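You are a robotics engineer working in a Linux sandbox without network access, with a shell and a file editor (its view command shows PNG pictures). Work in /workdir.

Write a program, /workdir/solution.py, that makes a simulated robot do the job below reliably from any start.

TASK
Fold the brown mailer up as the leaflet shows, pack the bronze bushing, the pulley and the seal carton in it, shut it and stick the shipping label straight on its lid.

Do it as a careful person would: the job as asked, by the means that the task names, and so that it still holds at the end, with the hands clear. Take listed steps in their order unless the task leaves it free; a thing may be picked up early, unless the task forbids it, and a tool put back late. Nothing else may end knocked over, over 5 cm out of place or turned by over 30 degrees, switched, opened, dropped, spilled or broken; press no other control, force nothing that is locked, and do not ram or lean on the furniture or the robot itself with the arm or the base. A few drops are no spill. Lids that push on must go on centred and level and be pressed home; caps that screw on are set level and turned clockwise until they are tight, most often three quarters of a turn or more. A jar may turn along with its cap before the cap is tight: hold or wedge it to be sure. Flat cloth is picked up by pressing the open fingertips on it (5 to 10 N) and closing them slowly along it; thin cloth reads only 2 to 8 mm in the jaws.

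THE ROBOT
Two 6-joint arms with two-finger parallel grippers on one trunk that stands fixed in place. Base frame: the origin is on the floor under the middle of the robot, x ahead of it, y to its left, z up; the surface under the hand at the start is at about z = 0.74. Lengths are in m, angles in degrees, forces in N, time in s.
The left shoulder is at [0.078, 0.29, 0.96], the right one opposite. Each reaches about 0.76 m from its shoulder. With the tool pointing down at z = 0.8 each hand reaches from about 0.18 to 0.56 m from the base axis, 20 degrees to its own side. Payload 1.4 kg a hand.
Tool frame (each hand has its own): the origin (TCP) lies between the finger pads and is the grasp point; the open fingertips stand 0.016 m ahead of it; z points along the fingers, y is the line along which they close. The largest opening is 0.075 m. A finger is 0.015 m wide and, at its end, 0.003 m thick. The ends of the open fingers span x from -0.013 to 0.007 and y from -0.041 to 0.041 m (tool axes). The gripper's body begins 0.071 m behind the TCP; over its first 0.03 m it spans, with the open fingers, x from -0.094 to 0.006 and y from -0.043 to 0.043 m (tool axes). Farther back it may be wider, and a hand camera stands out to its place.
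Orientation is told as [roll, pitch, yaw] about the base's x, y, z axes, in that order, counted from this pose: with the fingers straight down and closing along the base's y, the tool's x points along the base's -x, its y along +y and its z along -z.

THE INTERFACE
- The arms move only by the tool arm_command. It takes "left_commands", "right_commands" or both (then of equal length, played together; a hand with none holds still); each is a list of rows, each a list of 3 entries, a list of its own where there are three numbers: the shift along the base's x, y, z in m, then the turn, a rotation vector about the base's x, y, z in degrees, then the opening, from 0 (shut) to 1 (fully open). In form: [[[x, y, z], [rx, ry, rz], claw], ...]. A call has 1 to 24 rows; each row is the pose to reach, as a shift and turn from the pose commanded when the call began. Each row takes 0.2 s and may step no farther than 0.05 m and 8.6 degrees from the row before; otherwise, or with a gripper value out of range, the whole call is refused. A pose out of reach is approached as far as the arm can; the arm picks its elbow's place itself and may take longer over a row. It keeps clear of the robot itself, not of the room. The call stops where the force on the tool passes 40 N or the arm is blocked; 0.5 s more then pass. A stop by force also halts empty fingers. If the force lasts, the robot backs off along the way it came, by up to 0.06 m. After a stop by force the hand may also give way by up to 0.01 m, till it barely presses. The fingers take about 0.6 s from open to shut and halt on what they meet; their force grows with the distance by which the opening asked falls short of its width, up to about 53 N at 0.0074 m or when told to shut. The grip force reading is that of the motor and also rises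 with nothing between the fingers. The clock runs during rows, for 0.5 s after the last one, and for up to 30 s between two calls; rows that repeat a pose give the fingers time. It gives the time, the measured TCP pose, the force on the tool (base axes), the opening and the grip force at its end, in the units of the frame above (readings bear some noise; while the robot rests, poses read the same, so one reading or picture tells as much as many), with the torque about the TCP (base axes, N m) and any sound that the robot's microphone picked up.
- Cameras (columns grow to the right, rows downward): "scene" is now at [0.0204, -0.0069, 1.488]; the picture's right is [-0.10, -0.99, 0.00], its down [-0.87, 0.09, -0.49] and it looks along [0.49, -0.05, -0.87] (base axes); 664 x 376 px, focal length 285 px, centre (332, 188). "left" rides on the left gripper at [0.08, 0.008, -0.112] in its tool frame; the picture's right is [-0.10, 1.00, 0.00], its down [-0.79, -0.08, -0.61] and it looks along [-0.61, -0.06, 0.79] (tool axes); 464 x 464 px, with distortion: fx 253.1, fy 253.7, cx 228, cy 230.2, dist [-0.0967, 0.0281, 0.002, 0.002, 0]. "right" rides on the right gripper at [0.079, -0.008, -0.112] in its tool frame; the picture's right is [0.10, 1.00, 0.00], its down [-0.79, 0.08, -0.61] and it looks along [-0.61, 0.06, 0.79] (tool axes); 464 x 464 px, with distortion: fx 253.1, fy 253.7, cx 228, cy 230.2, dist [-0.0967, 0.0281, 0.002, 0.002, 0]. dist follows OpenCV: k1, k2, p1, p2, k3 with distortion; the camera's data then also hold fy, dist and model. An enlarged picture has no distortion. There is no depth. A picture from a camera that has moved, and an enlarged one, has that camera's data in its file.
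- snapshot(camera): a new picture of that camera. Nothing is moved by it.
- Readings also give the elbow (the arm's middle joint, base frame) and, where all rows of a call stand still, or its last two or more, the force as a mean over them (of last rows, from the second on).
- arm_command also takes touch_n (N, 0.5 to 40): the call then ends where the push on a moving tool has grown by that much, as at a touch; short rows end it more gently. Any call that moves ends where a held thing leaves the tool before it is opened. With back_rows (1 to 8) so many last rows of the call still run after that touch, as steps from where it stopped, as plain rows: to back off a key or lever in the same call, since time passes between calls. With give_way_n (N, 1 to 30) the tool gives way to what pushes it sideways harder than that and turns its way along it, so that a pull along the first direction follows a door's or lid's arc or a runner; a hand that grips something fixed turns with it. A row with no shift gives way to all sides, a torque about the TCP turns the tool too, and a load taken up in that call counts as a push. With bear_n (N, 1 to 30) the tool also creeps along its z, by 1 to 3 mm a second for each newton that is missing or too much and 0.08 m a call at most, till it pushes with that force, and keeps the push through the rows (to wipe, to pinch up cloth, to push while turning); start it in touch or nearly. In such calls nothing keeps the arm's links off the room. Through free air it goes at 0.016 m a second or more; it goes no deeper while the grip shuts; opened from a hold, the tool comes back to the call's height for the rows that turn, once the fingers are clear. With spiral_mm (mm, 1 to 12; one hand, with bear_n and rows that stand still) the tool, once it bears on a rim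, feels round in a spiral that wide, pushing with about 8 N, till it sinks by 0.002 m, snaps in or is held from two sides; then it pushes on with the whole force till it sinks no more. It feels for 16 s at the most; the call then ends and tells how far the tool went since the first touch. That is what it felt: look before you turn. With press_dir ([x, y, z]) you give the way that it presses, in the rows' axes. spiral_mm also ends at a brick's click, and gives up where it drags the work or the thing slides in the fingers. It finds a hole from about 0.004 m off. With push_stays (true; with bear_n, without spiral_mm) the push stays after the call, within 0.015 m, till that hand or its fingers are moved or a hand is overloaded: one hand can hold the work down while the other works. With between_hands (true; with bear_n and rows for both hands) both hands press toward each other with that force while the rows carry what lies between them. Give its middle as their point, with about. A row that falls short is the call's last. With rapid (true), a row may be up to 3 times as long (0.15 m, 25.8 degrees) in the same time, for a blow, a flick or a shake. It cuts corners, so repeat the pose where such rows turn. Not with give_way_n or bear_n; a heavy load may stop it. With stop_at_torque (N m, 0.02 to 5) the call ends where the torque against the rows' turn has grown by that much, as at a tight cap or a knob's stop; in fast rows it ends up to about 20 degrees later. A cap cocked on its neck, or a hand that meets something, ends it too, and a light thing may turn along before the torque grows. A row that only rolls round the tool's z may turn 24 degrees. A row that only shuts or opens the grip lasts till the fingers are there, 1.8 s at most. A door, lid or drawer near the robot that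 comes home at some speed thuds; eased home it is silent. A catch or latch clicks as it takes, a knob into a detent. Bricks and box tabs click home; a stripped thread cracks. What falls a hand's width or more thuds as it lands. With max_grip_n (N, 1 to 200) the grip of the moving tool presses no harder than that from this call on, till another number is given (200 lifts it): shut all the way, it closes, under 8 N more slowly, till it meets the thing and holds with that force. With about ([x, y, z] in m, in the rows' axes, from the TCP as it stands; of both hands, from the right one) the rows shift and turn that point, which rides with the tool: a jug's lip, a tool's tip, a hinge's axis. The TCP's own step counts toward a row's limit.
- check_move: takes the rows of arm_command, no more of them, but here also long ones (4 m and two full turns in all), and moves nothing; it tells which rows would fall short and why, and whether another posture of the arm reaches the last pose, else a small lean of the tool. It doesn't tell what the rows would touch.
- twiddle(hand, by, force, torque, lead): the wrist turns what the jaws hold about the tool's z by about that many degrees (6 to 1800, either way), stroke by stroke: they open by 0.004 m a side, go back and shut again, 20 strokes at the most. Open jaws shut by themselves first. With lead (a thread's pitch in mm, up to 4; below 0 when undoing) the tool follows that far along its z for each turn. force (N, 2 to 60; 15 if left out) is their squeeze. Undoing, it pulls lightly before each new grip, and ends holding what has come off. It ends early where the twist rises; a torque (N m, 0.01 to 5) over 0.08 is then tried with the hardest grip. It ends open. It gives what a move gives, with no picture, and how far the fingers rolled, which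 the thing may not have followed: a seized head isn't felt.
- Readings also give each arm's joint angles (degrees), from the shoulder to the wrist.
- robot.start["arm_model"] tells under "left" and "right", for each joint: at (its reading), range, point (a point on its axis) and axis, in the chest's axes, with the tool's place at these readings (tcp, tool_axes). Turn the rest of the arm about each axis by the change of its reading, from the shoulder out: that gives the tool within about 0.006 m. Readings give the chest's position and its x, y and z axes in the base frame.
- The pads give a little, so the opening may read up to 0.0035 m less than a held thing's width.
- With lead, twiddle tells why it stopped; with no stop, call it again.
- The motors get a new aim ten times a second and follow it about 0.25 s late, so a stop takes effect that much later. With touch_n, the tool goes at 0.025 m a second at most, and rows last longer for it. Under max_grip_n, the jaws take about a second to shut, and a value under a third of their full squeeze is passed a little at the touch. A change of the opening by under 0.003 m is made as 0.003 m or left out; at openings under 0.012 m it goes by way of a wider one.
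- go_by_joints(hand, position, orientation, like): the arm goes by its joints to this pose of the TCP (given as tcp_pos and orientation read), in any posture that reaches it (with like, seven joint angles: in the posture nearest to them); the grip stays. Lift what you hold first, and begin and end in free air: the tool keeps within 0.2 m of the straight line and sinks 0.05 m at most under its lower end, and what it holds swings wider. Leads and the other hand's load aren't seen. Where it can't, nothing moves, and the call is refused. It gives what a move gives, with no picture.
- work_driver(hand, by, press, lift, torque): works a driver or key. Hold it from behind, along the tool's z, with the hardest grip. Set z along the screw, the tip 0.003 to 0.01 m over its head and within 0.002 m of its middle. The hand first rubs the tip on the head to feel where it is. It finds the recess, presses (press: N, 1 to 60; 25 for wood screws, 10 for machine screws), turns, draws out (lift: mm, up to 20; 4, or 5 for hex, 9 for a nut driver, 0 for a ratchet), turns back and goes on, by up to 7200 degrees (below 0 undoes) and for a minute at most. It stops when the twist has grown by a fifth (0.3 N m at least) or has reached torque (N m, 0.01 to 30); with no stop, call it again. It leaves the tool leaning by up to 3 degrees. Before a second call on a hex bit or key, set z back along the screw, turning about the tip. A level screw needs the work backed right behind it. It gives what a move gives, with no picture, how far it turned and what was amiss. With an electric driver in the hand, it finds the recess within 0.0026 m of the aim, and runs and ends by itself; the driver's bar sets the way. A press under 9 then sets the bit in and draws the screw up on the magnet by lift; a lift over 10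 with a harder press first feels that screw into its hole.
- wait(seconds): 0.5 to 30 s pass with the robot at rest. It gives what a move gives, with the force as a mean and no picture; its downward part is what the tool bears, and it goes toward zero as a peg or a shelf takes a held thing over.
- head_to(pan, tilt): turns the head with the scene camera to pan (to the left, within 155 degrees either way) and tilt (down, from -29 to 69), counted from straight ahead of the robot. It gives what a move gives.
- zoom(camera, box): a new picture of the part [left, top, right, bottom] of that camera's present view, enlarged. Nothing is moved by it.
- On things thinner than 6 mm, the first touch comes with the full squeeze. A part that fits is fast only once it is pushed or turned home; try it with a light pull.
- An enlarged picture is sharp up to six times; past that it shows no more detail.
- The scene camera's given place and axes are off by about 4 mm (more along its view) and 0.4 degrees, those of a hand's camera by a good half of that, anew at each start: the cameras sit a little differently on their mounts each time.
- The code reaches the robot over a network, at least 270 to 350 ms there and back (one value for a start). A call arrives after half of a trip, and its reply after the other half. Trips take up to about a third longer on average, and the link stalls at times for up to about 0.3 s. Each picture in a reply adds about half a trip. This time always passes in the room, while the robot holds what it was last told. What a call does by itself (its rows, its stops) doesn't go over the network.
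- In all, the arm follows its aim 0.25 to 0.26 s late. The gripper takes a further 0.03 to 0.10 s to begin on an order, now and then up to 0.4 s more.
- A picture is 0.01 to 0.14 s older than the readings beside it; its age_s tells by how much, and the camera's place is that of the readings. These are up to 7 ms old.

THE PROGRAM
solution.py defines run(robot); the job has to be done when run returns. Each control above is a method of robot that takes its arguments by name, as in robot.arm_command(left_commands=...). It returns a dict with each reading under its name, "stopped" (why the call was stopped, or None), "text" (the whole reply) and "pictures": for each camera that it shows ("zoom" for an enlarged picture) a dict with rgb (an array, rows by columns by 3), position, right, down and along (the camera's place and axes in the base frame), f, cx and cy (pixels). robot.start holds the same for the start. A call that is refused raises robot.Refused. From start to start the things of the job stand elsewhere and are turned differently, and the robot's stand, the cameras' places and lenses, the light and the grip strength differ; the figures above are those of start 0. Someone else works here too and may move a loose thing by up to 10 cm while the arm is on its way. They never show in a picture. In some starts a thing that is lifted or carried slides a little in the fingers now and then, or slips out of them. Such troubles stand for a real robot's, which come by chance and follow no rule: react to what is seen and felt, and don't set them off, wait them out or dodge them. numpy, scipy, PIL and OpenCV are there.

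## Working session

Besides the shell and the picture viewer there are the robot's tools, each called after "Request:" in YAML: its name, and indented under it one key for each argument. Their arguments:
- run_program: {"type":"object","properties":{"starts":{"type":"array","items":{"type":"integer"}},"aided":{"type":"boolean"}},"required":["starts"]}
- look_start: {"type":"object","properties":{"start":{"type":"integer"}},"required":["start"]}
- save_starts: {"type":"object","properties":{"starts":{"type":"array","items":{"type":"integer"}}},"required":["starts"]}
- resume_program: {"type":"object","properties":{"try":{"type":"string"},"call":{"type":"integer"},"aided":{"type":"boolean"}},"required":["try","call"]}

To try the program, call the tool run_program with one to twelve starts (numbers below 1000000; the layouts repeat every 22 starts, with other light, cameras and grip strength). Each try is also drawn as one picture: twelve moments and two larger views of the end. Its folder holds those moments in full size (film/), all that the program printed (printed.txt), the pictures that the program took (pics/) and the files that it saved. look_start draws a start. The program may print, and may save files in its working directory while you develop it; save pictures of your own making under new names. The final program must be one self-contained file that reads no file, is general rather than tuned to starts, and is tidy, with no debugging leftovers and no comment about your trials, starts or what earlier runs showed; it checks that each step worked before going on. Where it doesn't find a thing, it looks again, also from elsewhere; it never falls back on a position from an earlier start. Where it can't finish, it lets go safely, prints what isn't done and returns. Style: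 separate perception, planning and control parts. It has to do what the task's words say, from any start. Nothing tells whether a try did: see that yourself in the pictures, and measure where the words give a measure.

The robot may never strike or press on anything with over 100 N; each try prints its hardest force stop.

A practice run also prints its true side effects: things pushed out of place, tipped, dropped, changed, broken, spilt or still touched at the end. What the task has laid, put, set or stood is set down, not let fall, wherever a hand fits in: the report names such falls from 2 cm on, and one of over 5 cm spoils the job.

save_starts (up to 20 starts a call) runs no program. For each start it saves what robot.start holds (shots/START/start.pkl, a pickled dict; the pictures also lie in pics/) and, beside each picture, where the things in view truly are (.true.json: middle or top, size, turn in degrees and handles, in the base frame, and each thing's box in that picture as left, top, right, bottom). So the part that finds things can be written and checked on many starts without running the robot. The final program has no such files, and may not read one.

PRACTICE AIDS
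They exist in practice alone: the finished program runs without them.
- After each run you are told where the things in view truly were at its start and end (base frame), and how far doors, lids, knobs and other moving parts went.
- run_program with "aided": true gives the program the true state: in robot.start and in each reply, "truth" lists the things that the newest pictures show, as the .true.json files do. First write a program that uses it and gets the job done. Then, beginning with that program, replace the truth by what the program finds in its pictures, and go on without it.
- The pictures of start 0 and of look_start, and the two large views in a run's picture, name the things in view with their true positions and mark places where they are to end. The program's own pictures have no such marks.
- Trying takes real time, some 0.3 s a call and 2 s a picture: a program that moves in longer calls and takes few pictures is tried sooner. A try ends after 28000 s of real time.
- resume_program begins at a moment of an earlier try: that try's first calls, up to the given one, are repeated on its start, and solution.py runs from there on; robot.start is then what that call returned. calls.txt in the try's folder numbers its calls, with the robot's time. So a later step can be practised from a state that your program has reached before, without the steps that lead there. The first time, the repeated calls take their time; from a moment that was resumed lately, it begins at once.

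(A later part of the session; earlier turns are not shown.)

```bash
cd /workdir && cat src/70_steps.py
```

```text
# ======================================================================================
# The job, step by step
# ======================================================================================


class Job:
    def __init__(self, robot):
        self.belief = Belief()
        self.rig = Rig(robot, self.belief)
        self.eyes = Eyes(self.rig, self.belief)
        self.planner = Planner(self.rig.arms, self.belief)
        self.hands = Hands(self.rig, self.planner)
        self.doubted = {}  # sightings of things that a hand's camera did not bear out
        self.pinch_tilts = {}  # for each flap, how the jaws are tilted as they press beside it
        self.label_grip = None  # how the right hand holds the label, while it does
        self.label_pressed = False

    def steps(self):
        return [
            ("finding the mailer, the parts and the label", self.get_bearings),
            ("making room for the work", self.make_room),
            ("folding the front and back walls", self.fold_walls),
            ("folding the ears", self.fold_ears),
            ("rolling the side walls", self.roll_sides),
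            ("folding the tuck flap and the wings", self.fold_lid_flaps),
            ("packing the parts", self.pack),
            ("shutting the lid", self.shut),
            ("sticking the label on", self.label),
        ]

    @property
    def mailer(self):
        return self.belief.mailer()

    def achieve(self, goal, done, action, *arguments, tries=5):
        """Repeat an action, with a look at the mailer after it, till its goal is met."""
        for _ in range(tries):
            if done():
                return
            try:
                action(*arguments)
                self.hands.retire()
            except Failure as trouble:
                print(f"Trouble with {goal}: {trouble}")
                self.hands.recover()
            self.planner.target = None
            self.eyes.look()
        if not done():
            raise Failure(f"{goal} did not come right")

    def fold(self, crease, least, action, *arguments):
        self.achieve(f"the {crease}", lambda: self.mailer.angles[crease] > least, action, *arguments)

    def confirm(self, planned):
        """Make sure, with a hand about to touch it, that the mailer lies where the plan has it."""
        self.eyes.glance()
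        if not Stand.of(planned).holds(self.mailer, 0.008, 4):
            raise Failure("the mailer has been moved")

    def confirm_thing(self, hand, name):
        """Make sure, with the camera of the hand that is about to take it, that a thing lies where it was seen.

        A doubt is settled if the head's camera has found the thing at the same place again since.
        """
        seen, doubted = self.belief.things[name], self.doubted.get(name)
        near = self.eyes.sight_from(hand, name, seen.place, 0.03)
        if doubted is not None and np.linalg.norm(doubted.place - seen.place) < 0.006:
            return near or seen
        if near is None or np.linalg.norm(near.place - seen.place) > 0.016 or name == CARTON and abs(sin(near.yaw - seen.yaw)) > 0.25:
            self.doubted[name] = seen
            raise Failure(f"the {name} may have been moved")
        return near

    # ---------------------------------------------------------------------- finding things

    def get_bearings(self):
        self.rig.swing({hand: [rest_aim(hand)] for hand in HANDS})
        self.eyes.find_flat_blank()
        for hand in HANDS:
            self.calibrate(hand)
        self.belief.fix_calibration()
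        for name in (LABEL, *PARTS):
            self.eyes.find(name)
        self.eyes.look()

    def calibrate(self, hand):
        rig, colours = self.rig, []
        rig.swing({hand: [ready_aim(hand)]})
        for aim in calibration_aims(rig.arms[hand], rig.arms[other(hand)], self.mailer, self.belief.table, 9):
            try:
                rig.swing({hand: [aim]}, hold=3)
            except Stopped:
                rig.swing({hand: [ready_aim(hand)]}, hold=2)
                rig.resync(hand)
                continue
            colours += filter(None, [self.eyes.calibrate_with(hand)])
            if len(colours) == 6:
                break
        rig.swing({hand: [ready_aim(hand), rest_aim(hand)]})
        if len(colours) < 3:
            raise Failure(f"the {hand} hand's camera does not find the mailer")
        self.belief.colours[hand] = Colours(*np.median(colours, axis=0))

    # ---------------------------------------------------------------------- moving the mailer

    def make_room(self):
        goal = stand_for_tuck(self.belief)
        zone = work_zone(self.belief, drag_route(self.belief, goal))
        for name in sorted(PARTS, key=lambda name: -room_from(zone, self.belief.things[name].place)):
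            self.achieve(f"setting the {name} aside", lambda: self.is_aside(name, zone), self.set_aside, name, zone)

    def drag_to(self, goal, shift=0.012, degrees=4):
        def arrived():
            return goal.holds(self.mailer, shift, degrees)

        self.achieve("dragging the blank", arrived, self.drag_along, goal, arrived, tries=8)

    def drag_along(self, goal, arrived):
        for _ in range(4):
            stands = [stand for stand in stands_along(drag_route(self.belief, goal), 50) if not stand.holds(self.mailer, 0.02, 6)]
            self.drag(stands[0] if stands else goal)
            if arrived():
                return

    def drag(self, goal):
        """Press two fingertips on the flat blank and lead it toward a stand."""
        rig, planned, down = self.rig, self.mailer, -DRAG_FORCE * UP
        aims = plan_drag(self.planner, planned, goal)
        for hand in HANDS:
            if rig.arms[hand].pose()[0][2] < TABLE_Z + 0.15:
                self.hands.travel(hand, ready_aim(hand))
        for hand, aim in aims.items():
            self.hands.travel(hand, raised(aim, 0.06))
        self.confirm(planned)
        rig.move_together({hand: [raised(aim, 8 * MM)] for hand, aim in aims.items()}, hold=1)
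        rig.move_together({hand: [aim, Aim(push=down)] for hand, aim in aims.items()}, step=5 * MM, hold=1)
        for _ in range(2):
            paths = {hand: drag_path(aim, Stand.of(self.mailer), goal) for hand, aim in aims.items()}
            self.belief.expect_place(0.01, 3, goal[:2], goal.yaw)
            rig.move_together(paths, step=30 * MM, spin=8, hold=1)
            aims = {hand: path[-1] for hand, path in paths.items()}
            self.eyes.glance()
            if goal.holds(self.mailer, 0.008, 3) or not goal.holds(self.mailer, 0.025, 8):
                break
        tips = {hand: arm.pose()[0] for hand, arm in rig.arms.items()}
        rig.move_together({hand: [Aim(tip, push=down), Aim(), Aim(tip + 0.01 * UP)] for hand, tip in tips.items()})
        for hand, arm in rig.arms.items():
            self.hands.withdraw(hand, clear_of(arm.aim()).tip - arm.aim().tip)

    def shift_to(self, stand, within=0.012):
        self.achieve("shifting the mailer", lambda: stand.holds(self.mailer, within, 4), self.shift, stand)

    def shift(self, stand):
        """Take the mailer by its front wall and slide it to a stand."""
        planned = self.mailer
        hand, aims = plan_shift(self.planner, planned, stand)
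        self.hands.travel(hand, drawn_back(aims[0], 0.05))
        self.confirm(planned)
        self.rig.approach(hand, aims[0])
        self.hands.grip(hand, 15)
        self.belief.expect_place(0.01, 3, stand[:2], stand.yaw)
        if "front wall" in self.belief.springy:
            self.belief.expect({"front wall": 88})
        self.rig.move(hand, *[raised(aim, 4 * MM)._replace(width=0.0) for aim in aims], Aim(aims[-1].tip), hold=2)
        self.hands.release(hand)

    # ---------------------------------------------------------------------- folding

    def held_stroke(self, hand, touches, spots, force, shapes=(), sequel=lambda last: []):
        """Hold the bottom down with the other hand at one of some spots. Returns the aims of a stroke."""
        planner, planned, holder = self.planner, self.mailer, other(hand)
        aims = sum(planner.stroke(hand, touches(planned), planner.idle(holder)), [])
        aim = planner.hold(holder, [planned.at(*spot, 2.8) for spot in spots], force,
                           [planned] + [planned.folded(folds) for folds in shapes], planner.swept(hand, aims + sequel(aims[-1])))
        self.hands.hover(holder, aim)
        self.confirm(planned)
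        self.hands.hold_down(holder, aim, force)
        self.eyes.glance()
        return planner.stroke(hand, touches(self.mailer))

    def bend_up(self, crease):
        """Give a flat flap enough of a bend for a finger to get under it."""
        rig, planned, down = self.rig, self.mailer, -PINCH_FORCE * UP
        hand, pinch = plan_pinch(self.planner, planned, crease)
        self.hands.travel(hand, pinch.hovering())
        self.confirm(planned)
        pinch = pinch._replace(hinge=pinch.hinge + self.mailer.origin - planned.origin)
        wide = min(pinch.length + 0.014, JAW_SPAN)
        inward, level = -pinch.outward * (wide - pinch.length) / 2, self.pinch_tilts.get(crease, -3)
        rig.move(hand, pinch.aim(level, wide, inward + 6 * MM * UP), hold=2)
        rig.settle(hand)
        rig.move(hand, pinch.aim(level, wide, inward), Aim(push=down), step=3 * MM, hold=1)
        before = rig.arms[hand].pose()[0]
        self.belief.expect({crease: 0.42 * (pinch.tilt - 6)})
        width = self.hands.grip(hand, 12, 0.02, down)
        inward = inward + pinch.outward * (wide - width) / 2
        if width < pinch.length - 0.012:
            inner_slid = (rig.arms[hand].pose()[0] - before) @ pinch.outward > 0
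            self.pinch_tilts[crease] = level + (5 if inner_slid else -3)
            raise Failure("a finger has slid over the flap")
        lift = [pinch.aim(tilt, width, inward, down)._replace(width=None) for tilt in np.linspace(level + 3, pinch.tilt, 6)]
        rig.move(hand, *lift, spin=8, hold=1, may_slip=1)
        tip, axes = rig.arms[hand].pose()
        parting = pinch.aim(pinch.tilt, wide).tip - pinch.aim(pinch.tilt, rig.arms[hand].width).tip
        rig.move(hand, Aim(tip + parting, axes, wide, down), step=3 * MM, hold=1, may_slip=2, max_grip_n=200)
        self.hands.gripping.discard(hand)
        rig.move(hand, *self.hands.ease(hand), pinch.leaving())

    def fold_walls(self):
        self.fold("tuck flap", 12, self.bend_up_at, stand_for_tuck(self.belief), 0.025, "tuck flap")
        self.fold("front wall", 10, self.bend_up_at, stand_for_walls(self.belief), 0.015, "front wall")
        self.fold("back wall", 74, self.raise_back_wall)
        self.fold("front wall", 74, self.raise_front_wall)

    def bend_up_at(self, stand, within, crease):
        self.drag_to(stand, within, within / (3 * MM))
        self.bend_up(crease)

    def raise_back_wall(self):
        if self.mailer.angles["back wall"] < 25:
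            self.drag_to(stand_for_walls(self.belief), 0.02, 5)
        spots = [(x, -24) for x in (-20, 0, 20)]
        phases = self.held_stroke("left", back_wall_touches, spots, 20, [{"back wall": 160, "lid": -58}])
        rest = {"back wall": 92, "lid": -23, "tuck flap": 20, "left back ear": -38, "right back ear": -40}
        self.raise_wall("left", "back wall", phases, rest, self.mailer.way(-0.07, 0, 0.01))

    def raise_front_wall(self):
        spots = itertools.product((-70, -58), (24, 31))
        shapes = [{"front wall": angle} for angle in (75, 100, 130)] + [{"front wall": 158, "left front ear": -75, "right front ear": -75}]
        phases = self.held_stroke("right", front_wall_touches, spots, 22, shapes)
        self.raise_wall("right", "front wall", phases, {"front wall": 96, "left front ear": -42, "right front ear": -42})

    def raise_wall(self, hand, wall, phases, rest, away=None):
        """Swing a wall up and press it far past upright, against its ears, till the crease has set."""
        rig, mailer = self.rig, self.mailer
        entry, lift, swing, crease = phases
        self.hands.enter(hand, entry)
        self.belief.expect(rest)
        if lift:
            rig.move(hand, lift[0], step=8 * MM, hold=2)
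            rig.move(hand, *lift[1:], step=9 * MM)
        offset = self.hands.follow(hand, swing)
        for aim, force in zip(crease, (12, 18, 20)):
            toward = unit(aim.push)
            offset = offset - toward * (offset @ toward)
            rig.move(hand, aim._replace(tip=aim.tip + offset, push=force * toward), step=8 * MM, hold=2)
        for force in (24, 28, 32):
            rig.wait(2)
            if fold_reached(mailer, wall, rig.arms[hand].pose()[0]) > 158:
                break
            rig.move(hand, Aim(push=force * toward), hold=1)
        rig.wait(6)
        self.hands.retrace(hand, swing + crease, away)
        self.hands.let_go(other(hand))

    def fold_ears(self):
        for side, end in itertools.product(HANDS, ("back", "front")):
            self.fold(f"{side} {end} ear", 80, self.fold_ear, side, end)

    def fold_ear(self, side, end):
        ear, wall = f"{side} {end} ear", end + " wall"
        self.shift_to(stand_for_sides(self.belief), 0.02)
        self.achieve(f"easing the {wall}", lambda: self.mailer.angles[wall] < 85, self.nudge, side, end, 55, 48, 77)
        entry, fold = self.held_stroke(side, lambda mailer: ear_touches(mailer, side, end), far_spots(side), 15)
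        self.hands.enter(side, entry)
        self.belief.expect({ear: 5, wall: None})
        self.hands.follow(side, fold, stride=3, limit=0.0, blocked=0.024)
        self.belief.expect({ear: 95, wall: 76})
        self.rig.wait(1)
        self.hands.retrace(side, fold[-7:])
        self.hands.let_go(other(side))

    def nudge(self, hand, end, x, height, goal):
        entry, push = self.held_stroke(hand, lambda mailer: nudge_touches(mailer, end, SIGN[hand] * x, height, goal), far_spots(hand), 12)
        self.hands.enter(hand, entry)
        self.belief.expect({end + " wall": goal})
        self.rig.move(hand, *push, step=5 * MM, hold=2)
        self.hands.press_to(hand, push[-1], unit(push[-1].push))
        self.hands.retrace(hand, entry[-1:] + push[:1])
        self.hands.let_go(other(hand))

    def set_wall_upright(self, end):
        if self.mailer.angles[end + " wall"] > 90:
            self.nudge("right", end, 55, 48, 86)
        else:
            self.nudge("right", end, *((82, 35, 95) if end == "back" else (35, 45, 91)))

    def roll_sides(self):
        for side in ("right", "left"):
            self.achieve(f"the {side} side wall", lambda: self.is_rolled(side), self.roll, side)
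        self.belief.hold_fast({"front wall": 90, "back wall": 90})

    def is_rolled(self, side):
        return side + " outer wall" not in self.belief.springy and self.mailer.angles[side + " outer wall"] > 80

    def roll(self, side):
        """Stand a side up, roll its end over the ears and push it down inside till its tabs click."""
< truncated lines 300-335 >
...        raise Failure("the finger did not get under the side")
        rig.move(side, *over, hold=1, may_slip=3)
        hands.follow(side, level, step=4 * MM)
        return down, out

    def hook_again(self, side):
        _, (above,) = self.held_stroke(side, lambda mailer: astride_touches(self.planner, mailer, side), far_spots(side), 16,
                                       sequel=lambda last: sum(roll_jaws(self.mailer, side, last), []))
        first, *standing = rehook(self.mailer, side, above.axes)
        self.hands.enter(side, [drawn_back(first, 0.05), first])
        self.rig.move(side, *standing, step=6 * MM, hold=1, may_slip=3)
        _, _, down, out = roll_jaws(self.mailer, side, above)
        return down[1:], out

    def latch(self, hand, clicked):
        """Squeeze the foot of a doubled side wall, then take it higher up and push it down, till it clicks."""
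        rig, hands, arm = self.rig, self.hands, self.rig.arms[hand]

        def sink(forces):
            for force in forces:
                if not clicked() and arm.pose()[0][2] > TABLE_Z + 0.011:
                    rig.move(hand, Aim(np.r_[arm.aim().tip[:2], arm.pose()[0][2] - 4 * MM], push=-force * UP), step=4 * MM, hold=1, may_slip=3)

        sink((6, 10))
        hands.grip(hand, 25)
        for force in (11, 15, 18):
            hands.relax(hand)
            if clicked():
                return
            hands.open(hand, 0.02)
            rig.move(hand, Aim(np.r_[arm.pose()[0][:2], TABLE_Z + 0.026]), step=6 * MM, hold=1, may_slip=3)
            hands.grip(hand, force)
            sink((force + 3, force + 8, min(force + 13, 27)))
        hands.relax(hand)

    def hold_front_wall(self, hand, others):
        planned = self.mailer
        aim = plan_wall_hold(self.planner, planned, hand, others)
        self.hands.hover(hand, aim)
        self.confirm(planned)
        self.hands.holder = hand
        self.rig.approach(hand, aim._replace(push=NO_PUSH))
        self.hands.grip(hand, 30)
        self.rig.move(hand, Aim(push=aim.push), hold=1)
        self.eyes.glance()

    def fold_lid_flaps(self):
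        self.fold("tuck flap", 60, self.twist, "left", plan_tuck, {"tuck flap": 71, "lid": -30})
        for side in HANDS:
            self.fold(side + " lid wing", 82, self.fold_wing, side)

    def twist(self, hand, plan, rest):
        """Take a flap of the lid in the jaws and bend it over while the other hand holds the box."""
        self.shift_to(stand_for_lid(self.belief), 0.02)
        rig, planner, holder = self.rig, self.planner, other(hand)
        self.hold_front_wall(holder, planner.swept(hand, plan(planner, self.mailer, hand, holder_room(planner, self.mailer, holder))))
        coming, first, *bend, last = plan(planner, self.mailer, hand, None)
        self.hands.enter(hand, [coming._replace(width=0.04), first._replace(width=0.04)])
        self.belief.expect(rest)
        self.hands.grip(hand, 25)
        bend = [aim._replace(width=None) for aim in bend]
        rig.move(hand, *bend, spin=7, hold=5)
        rig.move(hand, *bend[-2:-4:-1], last._replace(width=None), spin=7, hold=1)
        self.hands.release(hand, 0.03)
        self.hands.release(holder)

    def fold_wing(self, side):
        planner, holder, wing = self.planner, other(side), side + " lid wing"
        self.fold(wing, 28, self.twist, side, plan_wing, {wing: 41, "lid": None})
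        self.shift_to(stand_for_lid(self.belief), 0.02)
        phases = planner.stroke(side, wing_touches(self.mailer, side), holder_room(planner, self.mailer, holder))
        self.hold_front_wall(holder, planner.swept(side, sum(phases, [])))
        entry, fold = planner.stroke(side, wing_touches(self.mailer, side))
        self.hands.enter(side, entry)
        self.belief.expect({wing: 93, "lid": -35, "tuck flap": None})
        self.hands.follow(side, fold, stride=2, limit=0.008)
        self.hands.retrace(side, fold[-9:])
        self.hands.release(holder)

    # ---------------------------------------------------------------------- the parts

    def is_aside(self, name, zone):
        """Whether a part is out of the way and can be taken with a nearly upright hand."""
        place = self.belief.things[name].place
        return room_from(zone, place) > 0.045 and np.hypot(*(place - CHAINS["left"].base)[:2]) < 0.55

    def set_aside(self, name, zone):
        self.eyes.find(name)
        self.carry(name, parking_places(self.belief, zone, name)[:3], 0.03, 0.035)
        self.hands.retire()
        self.eyes.find(name)

    def pack(self):
        for name in PARTS:
            self.achieve(f"packing the {name}", lambda: is_inside(self.mailer, self.belief.things[name]), self.pack_part, name)
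        for name in PARTS:
            self.eyes.find(name)
            self.achieve(f"getting the {name} off the wall", lambda: not self.way_from_flaps(name).any(), self.slide_part, name)

    def way_from_flaps(self, name):
        return way_from_flaps(self.mailer, name, self.belief.things[name])

    def pack_part(self, name):
        if not is_inside(self.mailer, self.eyes.find(name)):
            self.shift_to(stand_for_lid(self.belief), 0.025)
            self.carry(name, slots_for(self.belief, name), 0.004, 0.1)
            self.hands.retire()
            self.eyes.find(name)

    def slide_part(self, name):
        self.planner.target, way = name, self.way_from_flaps(name)
        hand = "right" if way[0] < 0 else "left"
        entry, draw = self.planner.stroke(hand, sliding_touches(self.mailer, self.belief.things[name], way))
        self.hands.enter(hand, entry)
        self.rig.move(hand, *draw, step=3 * MM, hold=2)
        self.hands.press_to(hand, draw[-1], unit(self.mailer.way(*way)))
        self.hands.let_go(hand)
        self.hands.retire()
        self.eyes.find(name)

    def carry(self, name, places, opening, height):
        """Take a part with the left hand and set it down at one of some places, coming down from a height."""
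        rig, hands, arm = self.rig, self.hands, self.rig.arms["left"]
        self.planner.target, planned, sighting = name, self.mailer, self.belief.things[name]
        take, put, width = plan_carry(self.planner, name, places, opening)
        hands.travel("left", drawn_back(take, 0.08)._replace(width=JAW_SPAN), hold=3)
        near = self.confirm_thing("left", name)
        steepness = np.interp(-take.axes[2, 2], [cos(36), cos(12)], [0, 0.8])  # a low view tells little of the distance
        take = take._replace(tip=take.tip + steepness * (near.place - sighting.place), width=JAW_SPAN)
        rig.approach("left", raised(take, 0.012))
        rig.move("left", raised(take, -3 * MM)._replace(push=-2 * UP), step=4 * MM, hold=2)
        hands.follow("left", [Aim(np.r_[take.tip[:2], arm.pose()[0][2] + MM])] * 2, limit=0.006)
        for force in (10,) if name == CARTON else (9, 200):
            if abs(hands.grip("left", force) - width) > 9 * MM:
                raise Failure(f"the {name} is not square in the grip")
        try:
            rig.move("left", Aim(take.tip + 0.01 * UP), Aim(take.tip + 0.035 * UP), step=10 * MM, hold=1)
            if abs(arm.width - width) > 5 * MM:
                raise Failure(f"the {name} is not square in the grip")
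            hands.travel("left", above(put, height))
            if height > 0.05:
                self.confirm(planned)
            self.set_down(put, height, width)
        except Failure:
            if "left" in hands.gripping and arm.width > width - 0.01:
                hands.back_out("left")
                hands.travel("left", above(take, 0.035))
                self.set_down(take, 0.035, width)
            raise
        self.belief.things[name] = sighting._replace(place=min(places, key=lambda place: np.linalg.norm(place - put.tip)))

    def set_down(self, aim, height, width):
        rig = self.rig
        rig.approach("left", above(aim, 0.6 * height))
        if rig.arms["left"].width < width - 0.01:
            raise Failure("the part has slipped out")
        rig.move("left", Aim(aim.tip + 0.01 * UP), hold=1)
        rig.move("left", Aim(aim.tip), step=4 * MM, hold=1, may_slip=1)
        self.hands.open("left", rig.arms["left"].width + (0.009 if height > 0.05 else 0.025))
        rig.move("left", above(aim, max(height, 0.05)))

    # ---------------------------------------------------------------------- the lid and the label

    def shut(self):
        self.fold_lid_flaps()
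        self.achieve("the lid", self.is_shut, self.shut_lid, tries=6)

    def is_shut(self):
        return self.mailer.angles["lid"] > 86

    def shut_lid(self):
        if self.mailer.angles["lid"] > 58:
            self.press_lid()
        else:
            self.swing_lid_down()

    def swing_lid_down(self):
        """Swing the lid down with one hand while the other keeps the box from sliding.

        An open lid pulls the box forward; one that has been bent over before lets it be pushed back.
        """
        rig, hands, planned = self.rig, self.hands, self.mailer
        hand, (coming, *aims) = plan_shut(self.planner, planned)
        backer, end = other(hand), "front" if planned.angles["lid"] < 20 else "back"
        count = DRAWING_STAGES if end == "front" else len(aims)
        entry, = self.planner.stroke(backer, backing_touches(planned, backer, end), self.planner.swept(hand, aims[:count]))
        hands.travel(backer, entry[0])
        hands.travel(hand, coming)
        self.confirm(planned)
        hands.holder = backer
        rig.move(backer, *entry[1:-1])
        rig.approach(backer, entry[-1])
        rig.approach(hand, drawn_back(aims[0], 0.012)._replace(push=NO_PUSH))
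        self.belief.expect({"lid": 78, "tuck flap": 100})
        offset = hands.follow(hand, aims[:count], limit=0.015, step=8 * MM, blocked=0.03)
        hands.retrace(backer, entry)
        hands.travel(backer, rest_aim(backer))
        hands.follow(hand, aims[count:], limit=0.015, step=8 * MM, offset=offset)
        rig.wait(1)
        hands.let_go(hand)

    def press_lid(self, hand="left"):
        planned = self.mailer
        entry, push = self.planner.stroke(hand, press_touches(planned))
        self.hands.travel(hand, entry[0])
        self.confirm(planned)
        self.rig.approach(hand, entry[-1])
        self.hands.follow(hand, push, limit=0.006, step=5 * MM)
        self.rig.wait(2)
        self.belief.expect({"lid": 88})
        self.hands.let_go(hand)

    def label(self):
        self.achieve("turning the box for the label", self.suits_label, self.swivel)
        self.achieve("taking the label", lambda: self.label_grip is not None, self.take_label)
        self.achieve("laying the label", lambda: self.label_grip is None, self.lay_label)
        self.achieve("pressing the label on", lambda: self.label_pressed, self.dab_label)
        self.achieve("the lid", self.is_shut, self.shut_lid)
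        goal = label_place(self.mailer)
        label = self.eyes.spot(LABEL, goal.place)
        if label.quality < 0.5 or abs(sin(label.yaw - goal.yaw)) > sin(6) or np.linalg.norm(label.place - goal.place) > 0.015:
            raise Failure("the label is not straight on the lid")

    def suits_label(self):
        """Whether the wrist can both take the label as the feeder offers it and lay it on the box as that stands."""
        return plan_label(self.planner, self.mailer)[0] < plan_label(self.planner, swivelled(self.mailer, 25))[0] + 8

    def swivel(self):
        planned, goal = self.mailer, swivelled(self.mailer, 25)
        entry, push = self.planner.stroke("right", swivel_touches(planned, 25))
        self.hands.travel("right", entry[0])
        self.confirm(planned)
        self.belief.expect_place(0.015, 8, goal.origin[:2], goal.yaw)
        self.rig.move("right", *entry[1:])
        self.rig.move("right", *push, step=8 * MM, hold=2)
        self.hands.withdraw("right", goal.way(0, -0.015, 0.06))

    def take_label(self):
        """Grip a corner that stands out of the feeder and peel the label off its liner from the side."""
        rig, hands = self.rig, self.hands
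        label = self.eyes.find(LABEL)
        cost, (before, take, shut, rolled, *lifts), grip = plan_label(self.planner, self.mailer)
        require_room("right", cost)
        self.planner.target = LABEL
        hands.travel("right", raised(before, 0.03), hold=3)
        self.confirm_thing("right", LABEL)
        rig.move("right", before, hold=2)
        rig.approach("right", take)
        rig.move("right", shut._replace(width=0.012), hold=1)
        hands.grip("right", 40)
        rig.move("right", rolled, spin=3, hold=2)
        hands.follow("right", lifts, step=6 * MM, blocked=0.012)
        hands.keeping = "right"
        try:
            hands.retire()
        except Failure:
            hands.recover()
        if self.eyes.spot(LABEL, label.place, 0.03).quality > 0.6:
            hands.keeping = None
            raise Failure("the label has stayed in its feeder")
        self.label_grip = grip

    def lay_label(self):
        """Lay the label down from its far edge, hold it there and slip the fingers off."""
        rig, hands = self.rig, self.hands
        hands.travel("right", raised(laying(self.mailer, *self.label_grip)[0], 0.05))
        self.eyes.glance()
        mailer = self.mailer
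        aims = laying(mailer, *self.label_grip)
        leaving = slipping_off(mailer, aims[-1])
        press = self.planner.hold("left", [mailer.at(LABEL_X + x, 22, LID_TOP) for x in (-20, -10, 0)], 6, [mailer],
                                  self.planner.swept("right", aims[-1:] + leaving))
        rig.approach("right", raised(aims[0], 8 * MM))
        hands.keeping = self.label_grip = None
        for aim in aims:
            rig.move("right", aim, step=4 * MM, hold=2, may_slip=1)
        hands.hover("left", press)
        hands.hold_down("left", press, 6)
        rig.move("right", Aim(aims[-1].tip + 4 * MM * UP), may_slip=1)
        hands.open("right", 0.012)
        rig.move("right", *leaving, step=6 * MM, hold=1)
        hands.let_go("left")
        hands.travel("left", rest_aim("left"))

    def dab_label(self):
        planned = self.mailer
        aims = dabs(self.planner, planned)
        self.hands.hover("left", aims[0])
        self.confirm(planned)
        for aim in aims:
            self.rig.move("left", raised(aim, 0.012))
            self.rig.move("left", aim, Aim(push=-5 * UP), Aim(push=-5 * UP), Aim(push=-5 * UP), Aim(), raised(aim, 0.012), step=6 * MM)
        self.label_pressed = True
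        self.hands.let_go("left")


def run(robot):
    job = Job(robot)
    steps = job.steps()
    for number, (_, step) in enumerate(steps):
        try:
            step()
        except Failure as trouble:
            job.hands.keeping = None
            job.hands.recover()
            print(f"Stopped: {trouble}. Not done: {', '.join(name for name, _ in steps[number:])}.")
            return
    print("The mailer is folded, packed, shut and labelled.")
```

```bash
cd /workdir && sed -n 296,338p src/70_steps.py
```

```text
        return side + " outer wall" not in self.belief.springy and self.mailer.angles[side + " outer wall"] > 80

    def roll(self, side):
        """Stand a side up, roll its end over the ears and push it down inside till its tabs click."""
        rig, hands, angles = self.rig, self.hands, self.mailer.angles
        self.shift_to(stand_for_sides(self.belief), 0.02)
        if angles[side + " outer wall"] > 35 and angles[side + " wall top"] + angles[side + " inner wall"] > 75:
            down, out = self.hook_again(side)
        else:
            down, out = self.hook(side)
        clicks = rig.clicks
        try:
            self.belief.expect({**rolled_side(side), **side_chain(side, 62, 57, 50)})
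            hands.follow(side, down, stride=2, limit=0.0, step=5 * MM)
            self.latch(side, lambda: rig.clicks > clicks)
        finally:
            if rig.clicks > clicks:
                self.belief.hold_fast(rolled_side(side))
        hands.open(side, 0.03)
        rig.move(side, *out, may_slip=3)
        hands.let_go(other(side))

    def hook(self, side):
        """Lift a side and press its end level over the ears. Returns the aims that take it down, and those out."""
        rig, hands = self.rig, self.hands
        if not self.is_rolled(other(side)):
            for end in ("back", "front"):
                self.achieve(f"righting the {end} wall", lambda: 83 < self.mailer.angles[end + " wall"] < 97, self.set_wall_upright, end)
        if self.mailer.angles[side + " outer wall"] < 8:
            self.fold(side + " inner wall", 9, self.bend_up, side + " inner wall")
            self.shift_to(stand_for_sides(self.belief), 0.02)
        entry, lift = self.held_stroke(side, lambda mailer: roll_touches(self.planner, mailer, side), far_spots(side), 16,
                                       sequel=lambda last: sum(roll_jaws(self.mailer, side, last), []))
        over, level, down, out = roll_jaws(self.mailer, side, lift[-1])
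        hands.enter(side, entry)
        self.belief.expect(side_chain(side, 45, 10, 20))
        rig.move(side, lift[0], step=8 * MM, hold=1)
        hands.follow(side, lift[1:], stride=3, limit=0.0, step=12 * MM)
        if self.rig.arms[side].pose()[0][2] < TABLE_Z + 0.06:
            raise Failure("the finger did not get under the side")
        rig.move(side, *over, hold=1, may_slip=3)
        hands.follow(side, level, step=4 * MM)
        return down, out
```

```bash
cd /workdir && sed -n 1,300p src/64_folds.py
```

```text
# ======================================================================================
# Planning: the folds
#
# Card springs back about half way, so every crease is bent nearly flat onto itself.
# Places on the card are given in mm of the flat blank.
# ======================================================================================

SIGN = {"left": -1, "right": 1, "front": -1, "back": 1}


def far_spots(side):
    """Where the bottom may be held down while the other hand works at one side."""
    return [(-SIGN[side] * x, y) for x in (60, 40, 20) for y in (-15, 15)]


def touch_on(mailer, panel, spot, folds, force=0.0, shapes=None):
    """A touch on a panel's outer face when the mailer has some other folds; shapes are what to keep off."""
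    shape = mailer.folded(folds)
    mailers = [shape] if shapes is None else [mailer.folded(other_folds) for other_folds in shapes]
    return Touch(shape.on_panel(panel, *spot, -1.4), mailers, shape.face(panel), force)


def coming_to(touch, far=0.07):
    """Touches that bring the tool along its length to a first one."""
    return [touch._replace(back=far * share, force=0.0) for share in (1, 0.65, 0.35, 0.15, 0)]


class Pinch(NamedTuple):
    """One finger stands on a crease, the other takes the flat flap's edge and lifts it as the tool tilts."""
    hinge: np.ndarray
    outward: np.ndarray
    length: float
    axes: np.ndarray
    tilt: float

    def aim(self, tilt, width, shift=NO_PUSH, push=NO_PUSH):
        rotation = turn(np.cross(self.outward, UP), tilt)
        return Aim(self.hinge + shift + rotation @ self.outward * width / 2, rotation @ self.axes, width, push)

    def hovering(self):
        return drawn_back(self.aim(0, JAW_SPAN, -0.007 * self.outward), 0.045)

    def leaving(self):
        return self.aim(25, self.length, 0.06 * UP)._replace(width=None)


PINCH_FORCE = 22.0
PINCHES = {  # spots on the crease, the way to the flap's edge, the flap's length
    "tuck flap": ([(-30, 214.2), (0, 214.2), (30, 214.2)], (0, 1), 57.6),
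    "front wall": ([(-40, -51.7), (40, -51.7)], (0, -1), 62.9),
    "left inner wall": ([(-163, -28), (-163, 28)], (-1, 0), 62.6),
    "right inner wall": ([(163, -28), (163, 28)], (1, 0), 62.6),
}


def plan_pinch(planner, mailer, crease):
    """The hand and the pinch with which a flat flap is best bent up."""
    spots, outward, length = PINCHES[crease]
    outward = mailer.way(*outward, 0)
    along, options = np.cross(outward, UP), []
    for tilt, hand in itertools.product((36, 44, 52), HANDS):
        ways = list(itertools.product(spots, (-1, 1), range(-30, 46, 10)))
        pinches = [Pinch(mailer.at(*spot, 2.8), outward, length * MM, leaning(side * along, lean, side * along), tilt) for spot, side, lean in ways]
        cost, number = planner.choose(
            hand, [[pinch.hovering()] + [pinch.aim(a, pinch.length + 4 * MM, 4 * MM * UP, -PINCH_FORCE * UP) for a in (-3, 20, tilt)] for pinch in pinches],
            [[mailer.folded({crease: a})] for a in (0, 0, 17, tilt - 3)], planner.idle(other(hand)),
            np.array([(way[2] / 30) ** 2 + 2000 * max(planner.belief.table.front + 0.015 - pinch.hinge[0], 0) for way, pinch in zip(ways, pinches)]),
        )
        options.append((cost + (52 - tilt) / 6, hand, pinches[number]))
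    return best_option(options)


def best_option(options):
    """The hand and the plan of the cheapest of some options."""
    cost, hand, plan = min(options, key=lambda option: option[0])
    require_room(hand, cost)
    return hand, plan


def back_wall_touches(mailer):
    """Entry, lift, swing and over-bending: the finger goes under the tuck flap and the lid to the wall."""
    start, lid, tuck = (mailer.angles[crease] for crease in ("back wall", "lid", "tuck flap"))
    brushed = {"left lid wing": 25, "left back ear": 25}

    def arc(angle):
        shape = {"back wall": max(angle, start), "lid": min(lid, 90 - angle), **(brushed if angle < 120 and start < 25 else {})}
        return touch_on(mailer, "back wall", (-72, 106), {"back wall": angle}, 0.025 * angle + 0.2, [shape])

    entry, lift = coming_to(arc(min(start - 14, 50))), []
    if start < 25:
        entry = coming_to(Touch(mailer.at(-90, 262, 6), [mailer]), 0.05)[::4]
        lift = [Touch(mailer.at(-64, 260, 6), [mailer])] + [
            touch_on(mailer, "tuck flap", (-60, 252), {"back wall": a, "lid": 0.45 * a, "tuck flap": tuck + a, **brushed}, 0.3) for a in (10, 20, 30)
        ] + [touch_on(mailer, "lid", (-70, 165), {"back wall": 42, "lid": 12, **brushed}, 0.7)]
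    return [entry, lift, [arc(a) for a in (55, 70, 90, 110, 130)], [arc(a) for a in (140, 150, 158)]]


def front_wall_touches(mailer):
    """Entry, lift, swing and over-bending of the front wall."""
    start = mailer.angles["front wall"]

    def arc(angle):
        ears = {side + " front ear": np.interp(angle, [134, 160], [0, -75]) for side in HANDS}
        shape = {"front wall": max(np.interp(angle, [30, 75, 180], [50, 75, 180]), start), **ears}
        return touch_on(mailer, "front wall", (10, -103), {"front wall": angle}, 0.026 * angle + 0.2, [shape])

    entry, lift = coming_to(arc(min(start - 14, 50))), []
    if start < 40:
        edge = -BOTTOM_Y - 63 * cos(start)
        entry = coming_to(Touch(mailer.at(10, edge - 12, 7), [mailer]), 0.05)[::4]
        lift = [Touch(mailer.at(10, edge + 10, 8), [mailer.folded({"front wall": 40})], mailer.way(0, 1, 0), 0.5), arc(30), arc(45)]
    return [entry, lift, [arc(a) for a in (60, 75, 90, 110, 130)], [arc(a) for a in (140, 150, 158)]]


def fold_reached(mailer, crease, tip):
    """The angle at which fingertips on its outer face hold a wall."""
    panel = PANELS[crease]
    rotation, shift = mailer.frames[panel.parent]
    arm = (tip - shift) @ rotation - panel.pivot
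    out = arm @ np.cross(UP, panel.axis)
    return (np.arctan2(arm[2], out) / DEG + 90) % 360 - 90 + 7 * MM / np.hypot(arm[2], out) / DEG


def nudge_touches(mailer, end, x, height, goal):
    """Entry and push that set the front or the back wall at an angle; friction then holds it there."""
    wall = end + " wall"
    start = mailer.angles[wall]
    way = np.sign(goal - start)

    def touch(angle, force=0.0):
        shape = mailer.folded({wall: angle})
        place = shape.on_panel(wall, x, SIGN[end] * (BOTTOM_Y + height), -1.4 * way)
        return Touch(place, [shape if way * (angle - start) > 0 else mailer], way * shape.face(wall), force)

    return [coming_to(touch(start - 14 * way), 0.05), [touch(start), touch((start + goal) / 2), touch(goal, 1.0)]]


def ear_touches(mailer, side, end):
    """Entry and fold of an ear."""
    ear, wall = f"{side} {end} ear", end + " wall"
    start, upright = mailer.angles[ear], mailer.angles[wall]
    low = 12 if end == "front" else 17  # a higher push would tip the light front wall over till the ear scrapes

    def spot(out, up):
        return SIGN[side] * (90 + out), SIGN[end] * (BOTTOM_Y + up)

    first, second = (
        touch_on(mailer, ear, spot(out, low + 2 * (end == "front")), {ear: start - behind}, 0.0, [{}, {ear: start - give, wall: upright - 4}])
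        for behind, out, give in ((38, 50, 10), (22, 42, 0))
    )
    fold = [second]
    for angle in np.linspace(start - 4, 168, int((168 - start) / 15) + 2):
        ahead = {ear: angle + np.interp(angle, [0, 70], [25, 0])}
        swayed = {**ahead, wall: np.interp(angle, [0, 50, 110, 150], [upright, 93, 93, 78])}
        force = (0.45 * max(angle, 0) + 6) / 36 * (angle > start)
        place = spot(36, np.interp(angle, [5, 55, 90, 150], [low, 24, 30, 20]))
        fold.append(touch_on(mailer, ear, place, {ear: angle}, force, [ahead, swayed] if angle > 0 else [ahead]))
    return [coming_to(first), fold]


ROLL_Y = -22


def side_chain(side, outer, top, inner):
    return {side + " outer wall": outer, side + " wall top": top, side + " inner wall": inner}


def rolled_side(side):
    return {**side_chain(side, 90, 82, 98), side + " front ear": 90, side + " back ear": 90}


def roll_touches(planner, mailer, side):
    """Entry under the side's bent end, and the lift that stands the side up with its end hooked inward."""
    sign, inner = SIGN[side], side + " inner wall"
    inward, outer = mailer.way(-sign, 0, 0), mailer.angles[side + " outer wall"]
    bent = mailer.angles[inner] + mailer.angles[side + " wall top"]
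    lift = []
    for *folds, spot in ((6, 2, bent + 8, 45), (14, 4, bent + 10, 45), (24, 7, 30, 44), (36, 10, 32, 41), (48, 12, 34, 37),
                         (60, 14, 36, 32), (70, 16, 36, 27), (80, 19, 36, 22), (88, 22, 36, 18)):
        if folds[0] > min(outer, 75) + 3:
            shape = side_chain(side, *folds[:2], folds[2] + np.interp(folds[0], [6, 40], [20, 0]))
            lift.append(touch_on(mailer, inner, (sign * (163 + spot), ROLL_Y), side_chain(side, *folds), 40 / spot, [shape]))
    if outer < 8:
        edge, sloping = 163 + 62.6 * cos(bent), ATTITUDES[ATTITUDES[:, :, 2] @ inward > sin(30)]
        entry = coming_to(Touch(mailer.at(sign * (edge + 10), ROLL_Y, 7), [mailer], inward, attitudes=sloping), 0.05)[::2]
        under = mailer.at(sign * (edge - np.interp(bent, [12, 25], [5, 13])), ROLL_Y, 7)
        lift = [Touch(under, [mailer.folded(side_chain(side, 0, 0, bent + 8))], inward)] + lift
        lift[:4] = [touch._replace(attitudes=sloping) for touch in lift[:4]]
    else:
        first = touch_on(mailer, inner, (sign * 198, ROLL_Y), {})
        entry = coming_to(first._replace(place=first.place - 0.012 * first.toward), 0.05)[::2]
        lift = [first] + lift
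    lift[-1] = lift[-1]._replace(attitudes=astride_attitudes(planner, mailer, side))
    return [entry, lift]


def astride_attitudes(planner, mailer, side):
    """The attitudes in which the jaws fit over a rolled side wall."""
    astride = np.array([mailer.tool((0, -sin(lean), cos(lean)), (0, camera, 0)) for lean in (0, 7, 14) for camera in (-1, 1)])
    tips = np.tile(mailer.at(SIGN[side] * 90, ROLL_Y, 24), (len(astride), 1))
    costs = planner.costs(side, tips, astride, 0.016, [mailer.folded(rolled_side(side))], planner.idle(other(side)))[0]
    return astride[costs <= costs.min() + 2]


def astride_touches(planner, mailer, side):
    """No entry and no lift, but a place over a side wall that is rolled already."""
    return [[], [Touch(mailer.at(SIGN[side] * 90, ROLL_Y, 90), [mailer], attitudes=astride_attitudes(planner, mailer, side))]]


def roll_jaws(mailer, side, last):
    """From the lift's last aim: opening over the hooked end, pressing it level, and taking it down inside."""
    sign = SIGN[side]

    def jaws(inner, height, outer, inward=0.0, down=0.0):
        return Aim(mailer.at(sign * (inner + outer) / 2, ROLL_Y, height), last.axes, (outer - inner) * MM, mailer.way(-sign * inward, 0, -down))

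    x, _, z = (last.tip - mailer.origin) @ mailer.axes / MM * [sign, 1, 1]
    over = [jaws(x, z, x + width, 1.5, 2) for width in (12, 24, 36)]
    level = [jaws(78, 76, 112, 1.5, 4), jaws(78, 69, 112, 1.5, 5), jaws(77, 62, 112, 1.5, 5)]
    down = [jaws(72, 54, 110, 0, 3), jaws(68, 44, 108, 0, 2), jaws(68, 30, 104, 0, 2), jaws(68, 18, 101, 0, 2), jaws(68, 9, 100, 0, 3), jaws(72, 8, 100, 0, 2)]
    return over, level, down, [jaws(74, 95, 104)]


def rehook(mailer, side, axes):
    """Tilted jaws that come astride a side which has sprung open again, and stand it up."""
    sign, outer, aims = SIGN[side], side + " outer wall", []
    for angle, tilt in [(angle, 118 - angle) for angle in np.linspace(min(mailer.angles[outer], 90) - 8, 89, 4)] + [(89, 0)]:
        rotation = turn(mailer.way(0, sign, 0), tilt)
        place = mailer.folded({outer: angle}).on_panel(outer, sign * 146, ROLL_Y, -1.4)
        aims.append(Aim(place + rotation @ mailer.way(-sign * 0.018, 0, 0), rotation @ axes, 0.036))
    return aims


def wall_grip(mailer, x, camera, lean, push=NO_PUSH):
    """Open jaws astride the front wall."""
    return Aim(mailer.at(x, -BOTTOM_Y, 40), mailer.tool((sin(lean), 0, cos(lean)), (camera, 0, 0)), 0.04, push)


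def plan_shift(planner, mailer, stand):
    """The hand and the aims that take the mailer to a stand by its front wall."""
    swing, start = wrap(stand.yaw - mailer.yaw), mailer.folded({"front wall": 90})
    stages = [start.moved(mailer.origin[:2] + share * (stand[:2] - mailer.origin[:2]), mailer.yaw + share * swing)
              for share in np.linspace(0, 1, int(abs(swing) / 10) + 2)]
    sequences = [[wall_grip(stage, *way) for stage in stages] for way in itertools.product((-40, -25, 25, 40), (-1, 1), (-35, -20, 0, 20, 35))]
    options = []
    for hand in HANDS:
        cost, number = planner.choose(hand, sequences, [[stage] for stage in stages], planner.idle(other(hand)))
        options.append((cost, hand, sequences[number]))
    return best_option(options)


def holder_room(planner, mailer, hand):
    """The least room that a hand needs to hold the front wall."""
    return planner.swept(hand, [wall_grip(mailer, SIGN[hand] * 45, SIGN[hand], SIGN[hand] * 36)])


def plan_wall_hold(planner, mailer, hand, others):
    """A grip on the front wall that keeps the box still while the other hand works at the lid."""
    force = 10.0 if mailer.at(0, -BOTTOM_Y, 0)[0] > planner.belief.table.front else 2.0
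    grips = [wall_grip(mailer, SIGN[hand] * x, camera, SIGN[hand] * lean, -force * UP)
             for x, camera, lean in itertools.product((28, 45), (-1, 1), (0, 12, 24, 36))]
    cost, number = planner.choose(hand, [[grip._replace(width=0.03), clear_of(grip)] for grip in grips], [[mailer]] * 2, others)
    require_room(hand, cost, 600)
    return grips[number]


def twisting(flap, stages, pushes, spot, slant, camera):
    """Aims for jaws on a flap's edge: coming, turning it through stages, letting go."""
    aims = []
    for stage, push in zip(stages, pushes):
        rotation = stage.frames[flap][0]
        out, across = rotation @ [sin(slant), cos(slant), 0], rotation @ [cos(slant), -sin(slant), 0]
        aims.append(Aim(stage.on_panel(flap, *spot), tool_axes(-out, camera * across), 0.006, push))
    first = aims[0]._replace(width=0.03)
    return [drawn_back(first, 0.04), first, *aims[1:]]


def plan_tuck(planner, mailer, hand, others, top=138):
    """The twist that over-bends the tuck flap against the lid."""
    tuck, lid = mailer.angles["tuck flap"], mailer.angles["lid"]
    stages = [mailer.folded({"tuck flap": tuck + share * (top - tuck), "lid": lid + min(1, 1.3 * share) * (-72 - lid)})
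              for share in np.linspace(0, 1, 9)]
    pushes = [-stage.face("lid") * 0.5 * min(number, 5) for number, stage in enumerate(stages)] + [NO_PUSH]
    stages.append(mailer.folded({"tuck flap": 71, "lid": lid - 3}))
    sequences = [twisting("tuck flap", stages, pushes, (SIGN[hand] * x, 247.8), SIGN[hand] * slant, camera)
                 for x, slant, camera in itertools.product((-15, 0, 20), (30, 38, 45, 52, 60), (-1, 1))]
    cost, number = planner.choose(hand, sequences, [[stage] for stage in stages[:1] + stages], others)
    require_room(hand, cost)
    return sequences[number]


def plan_wing(planner, mailer, side, others, top=82):
    """The twist that gives a wing its first fold; a finger that pushed on the flat wing would bend the lid instead."""
    wing, lid, options = side + " lid wing", mailer.angles["lid"], []
    for lean in np.arange(min(lid, -12), -3, 7):
        stages = [mailer.folded({wing: angle, "lid": lean}) for angle in (*np.linspace(mailer.angles[wing], top, 7), 41)]
        sequences = []
        for slant, camera in itertools.product((40, 50, 60, 70, 80), (-1, 1)):
```

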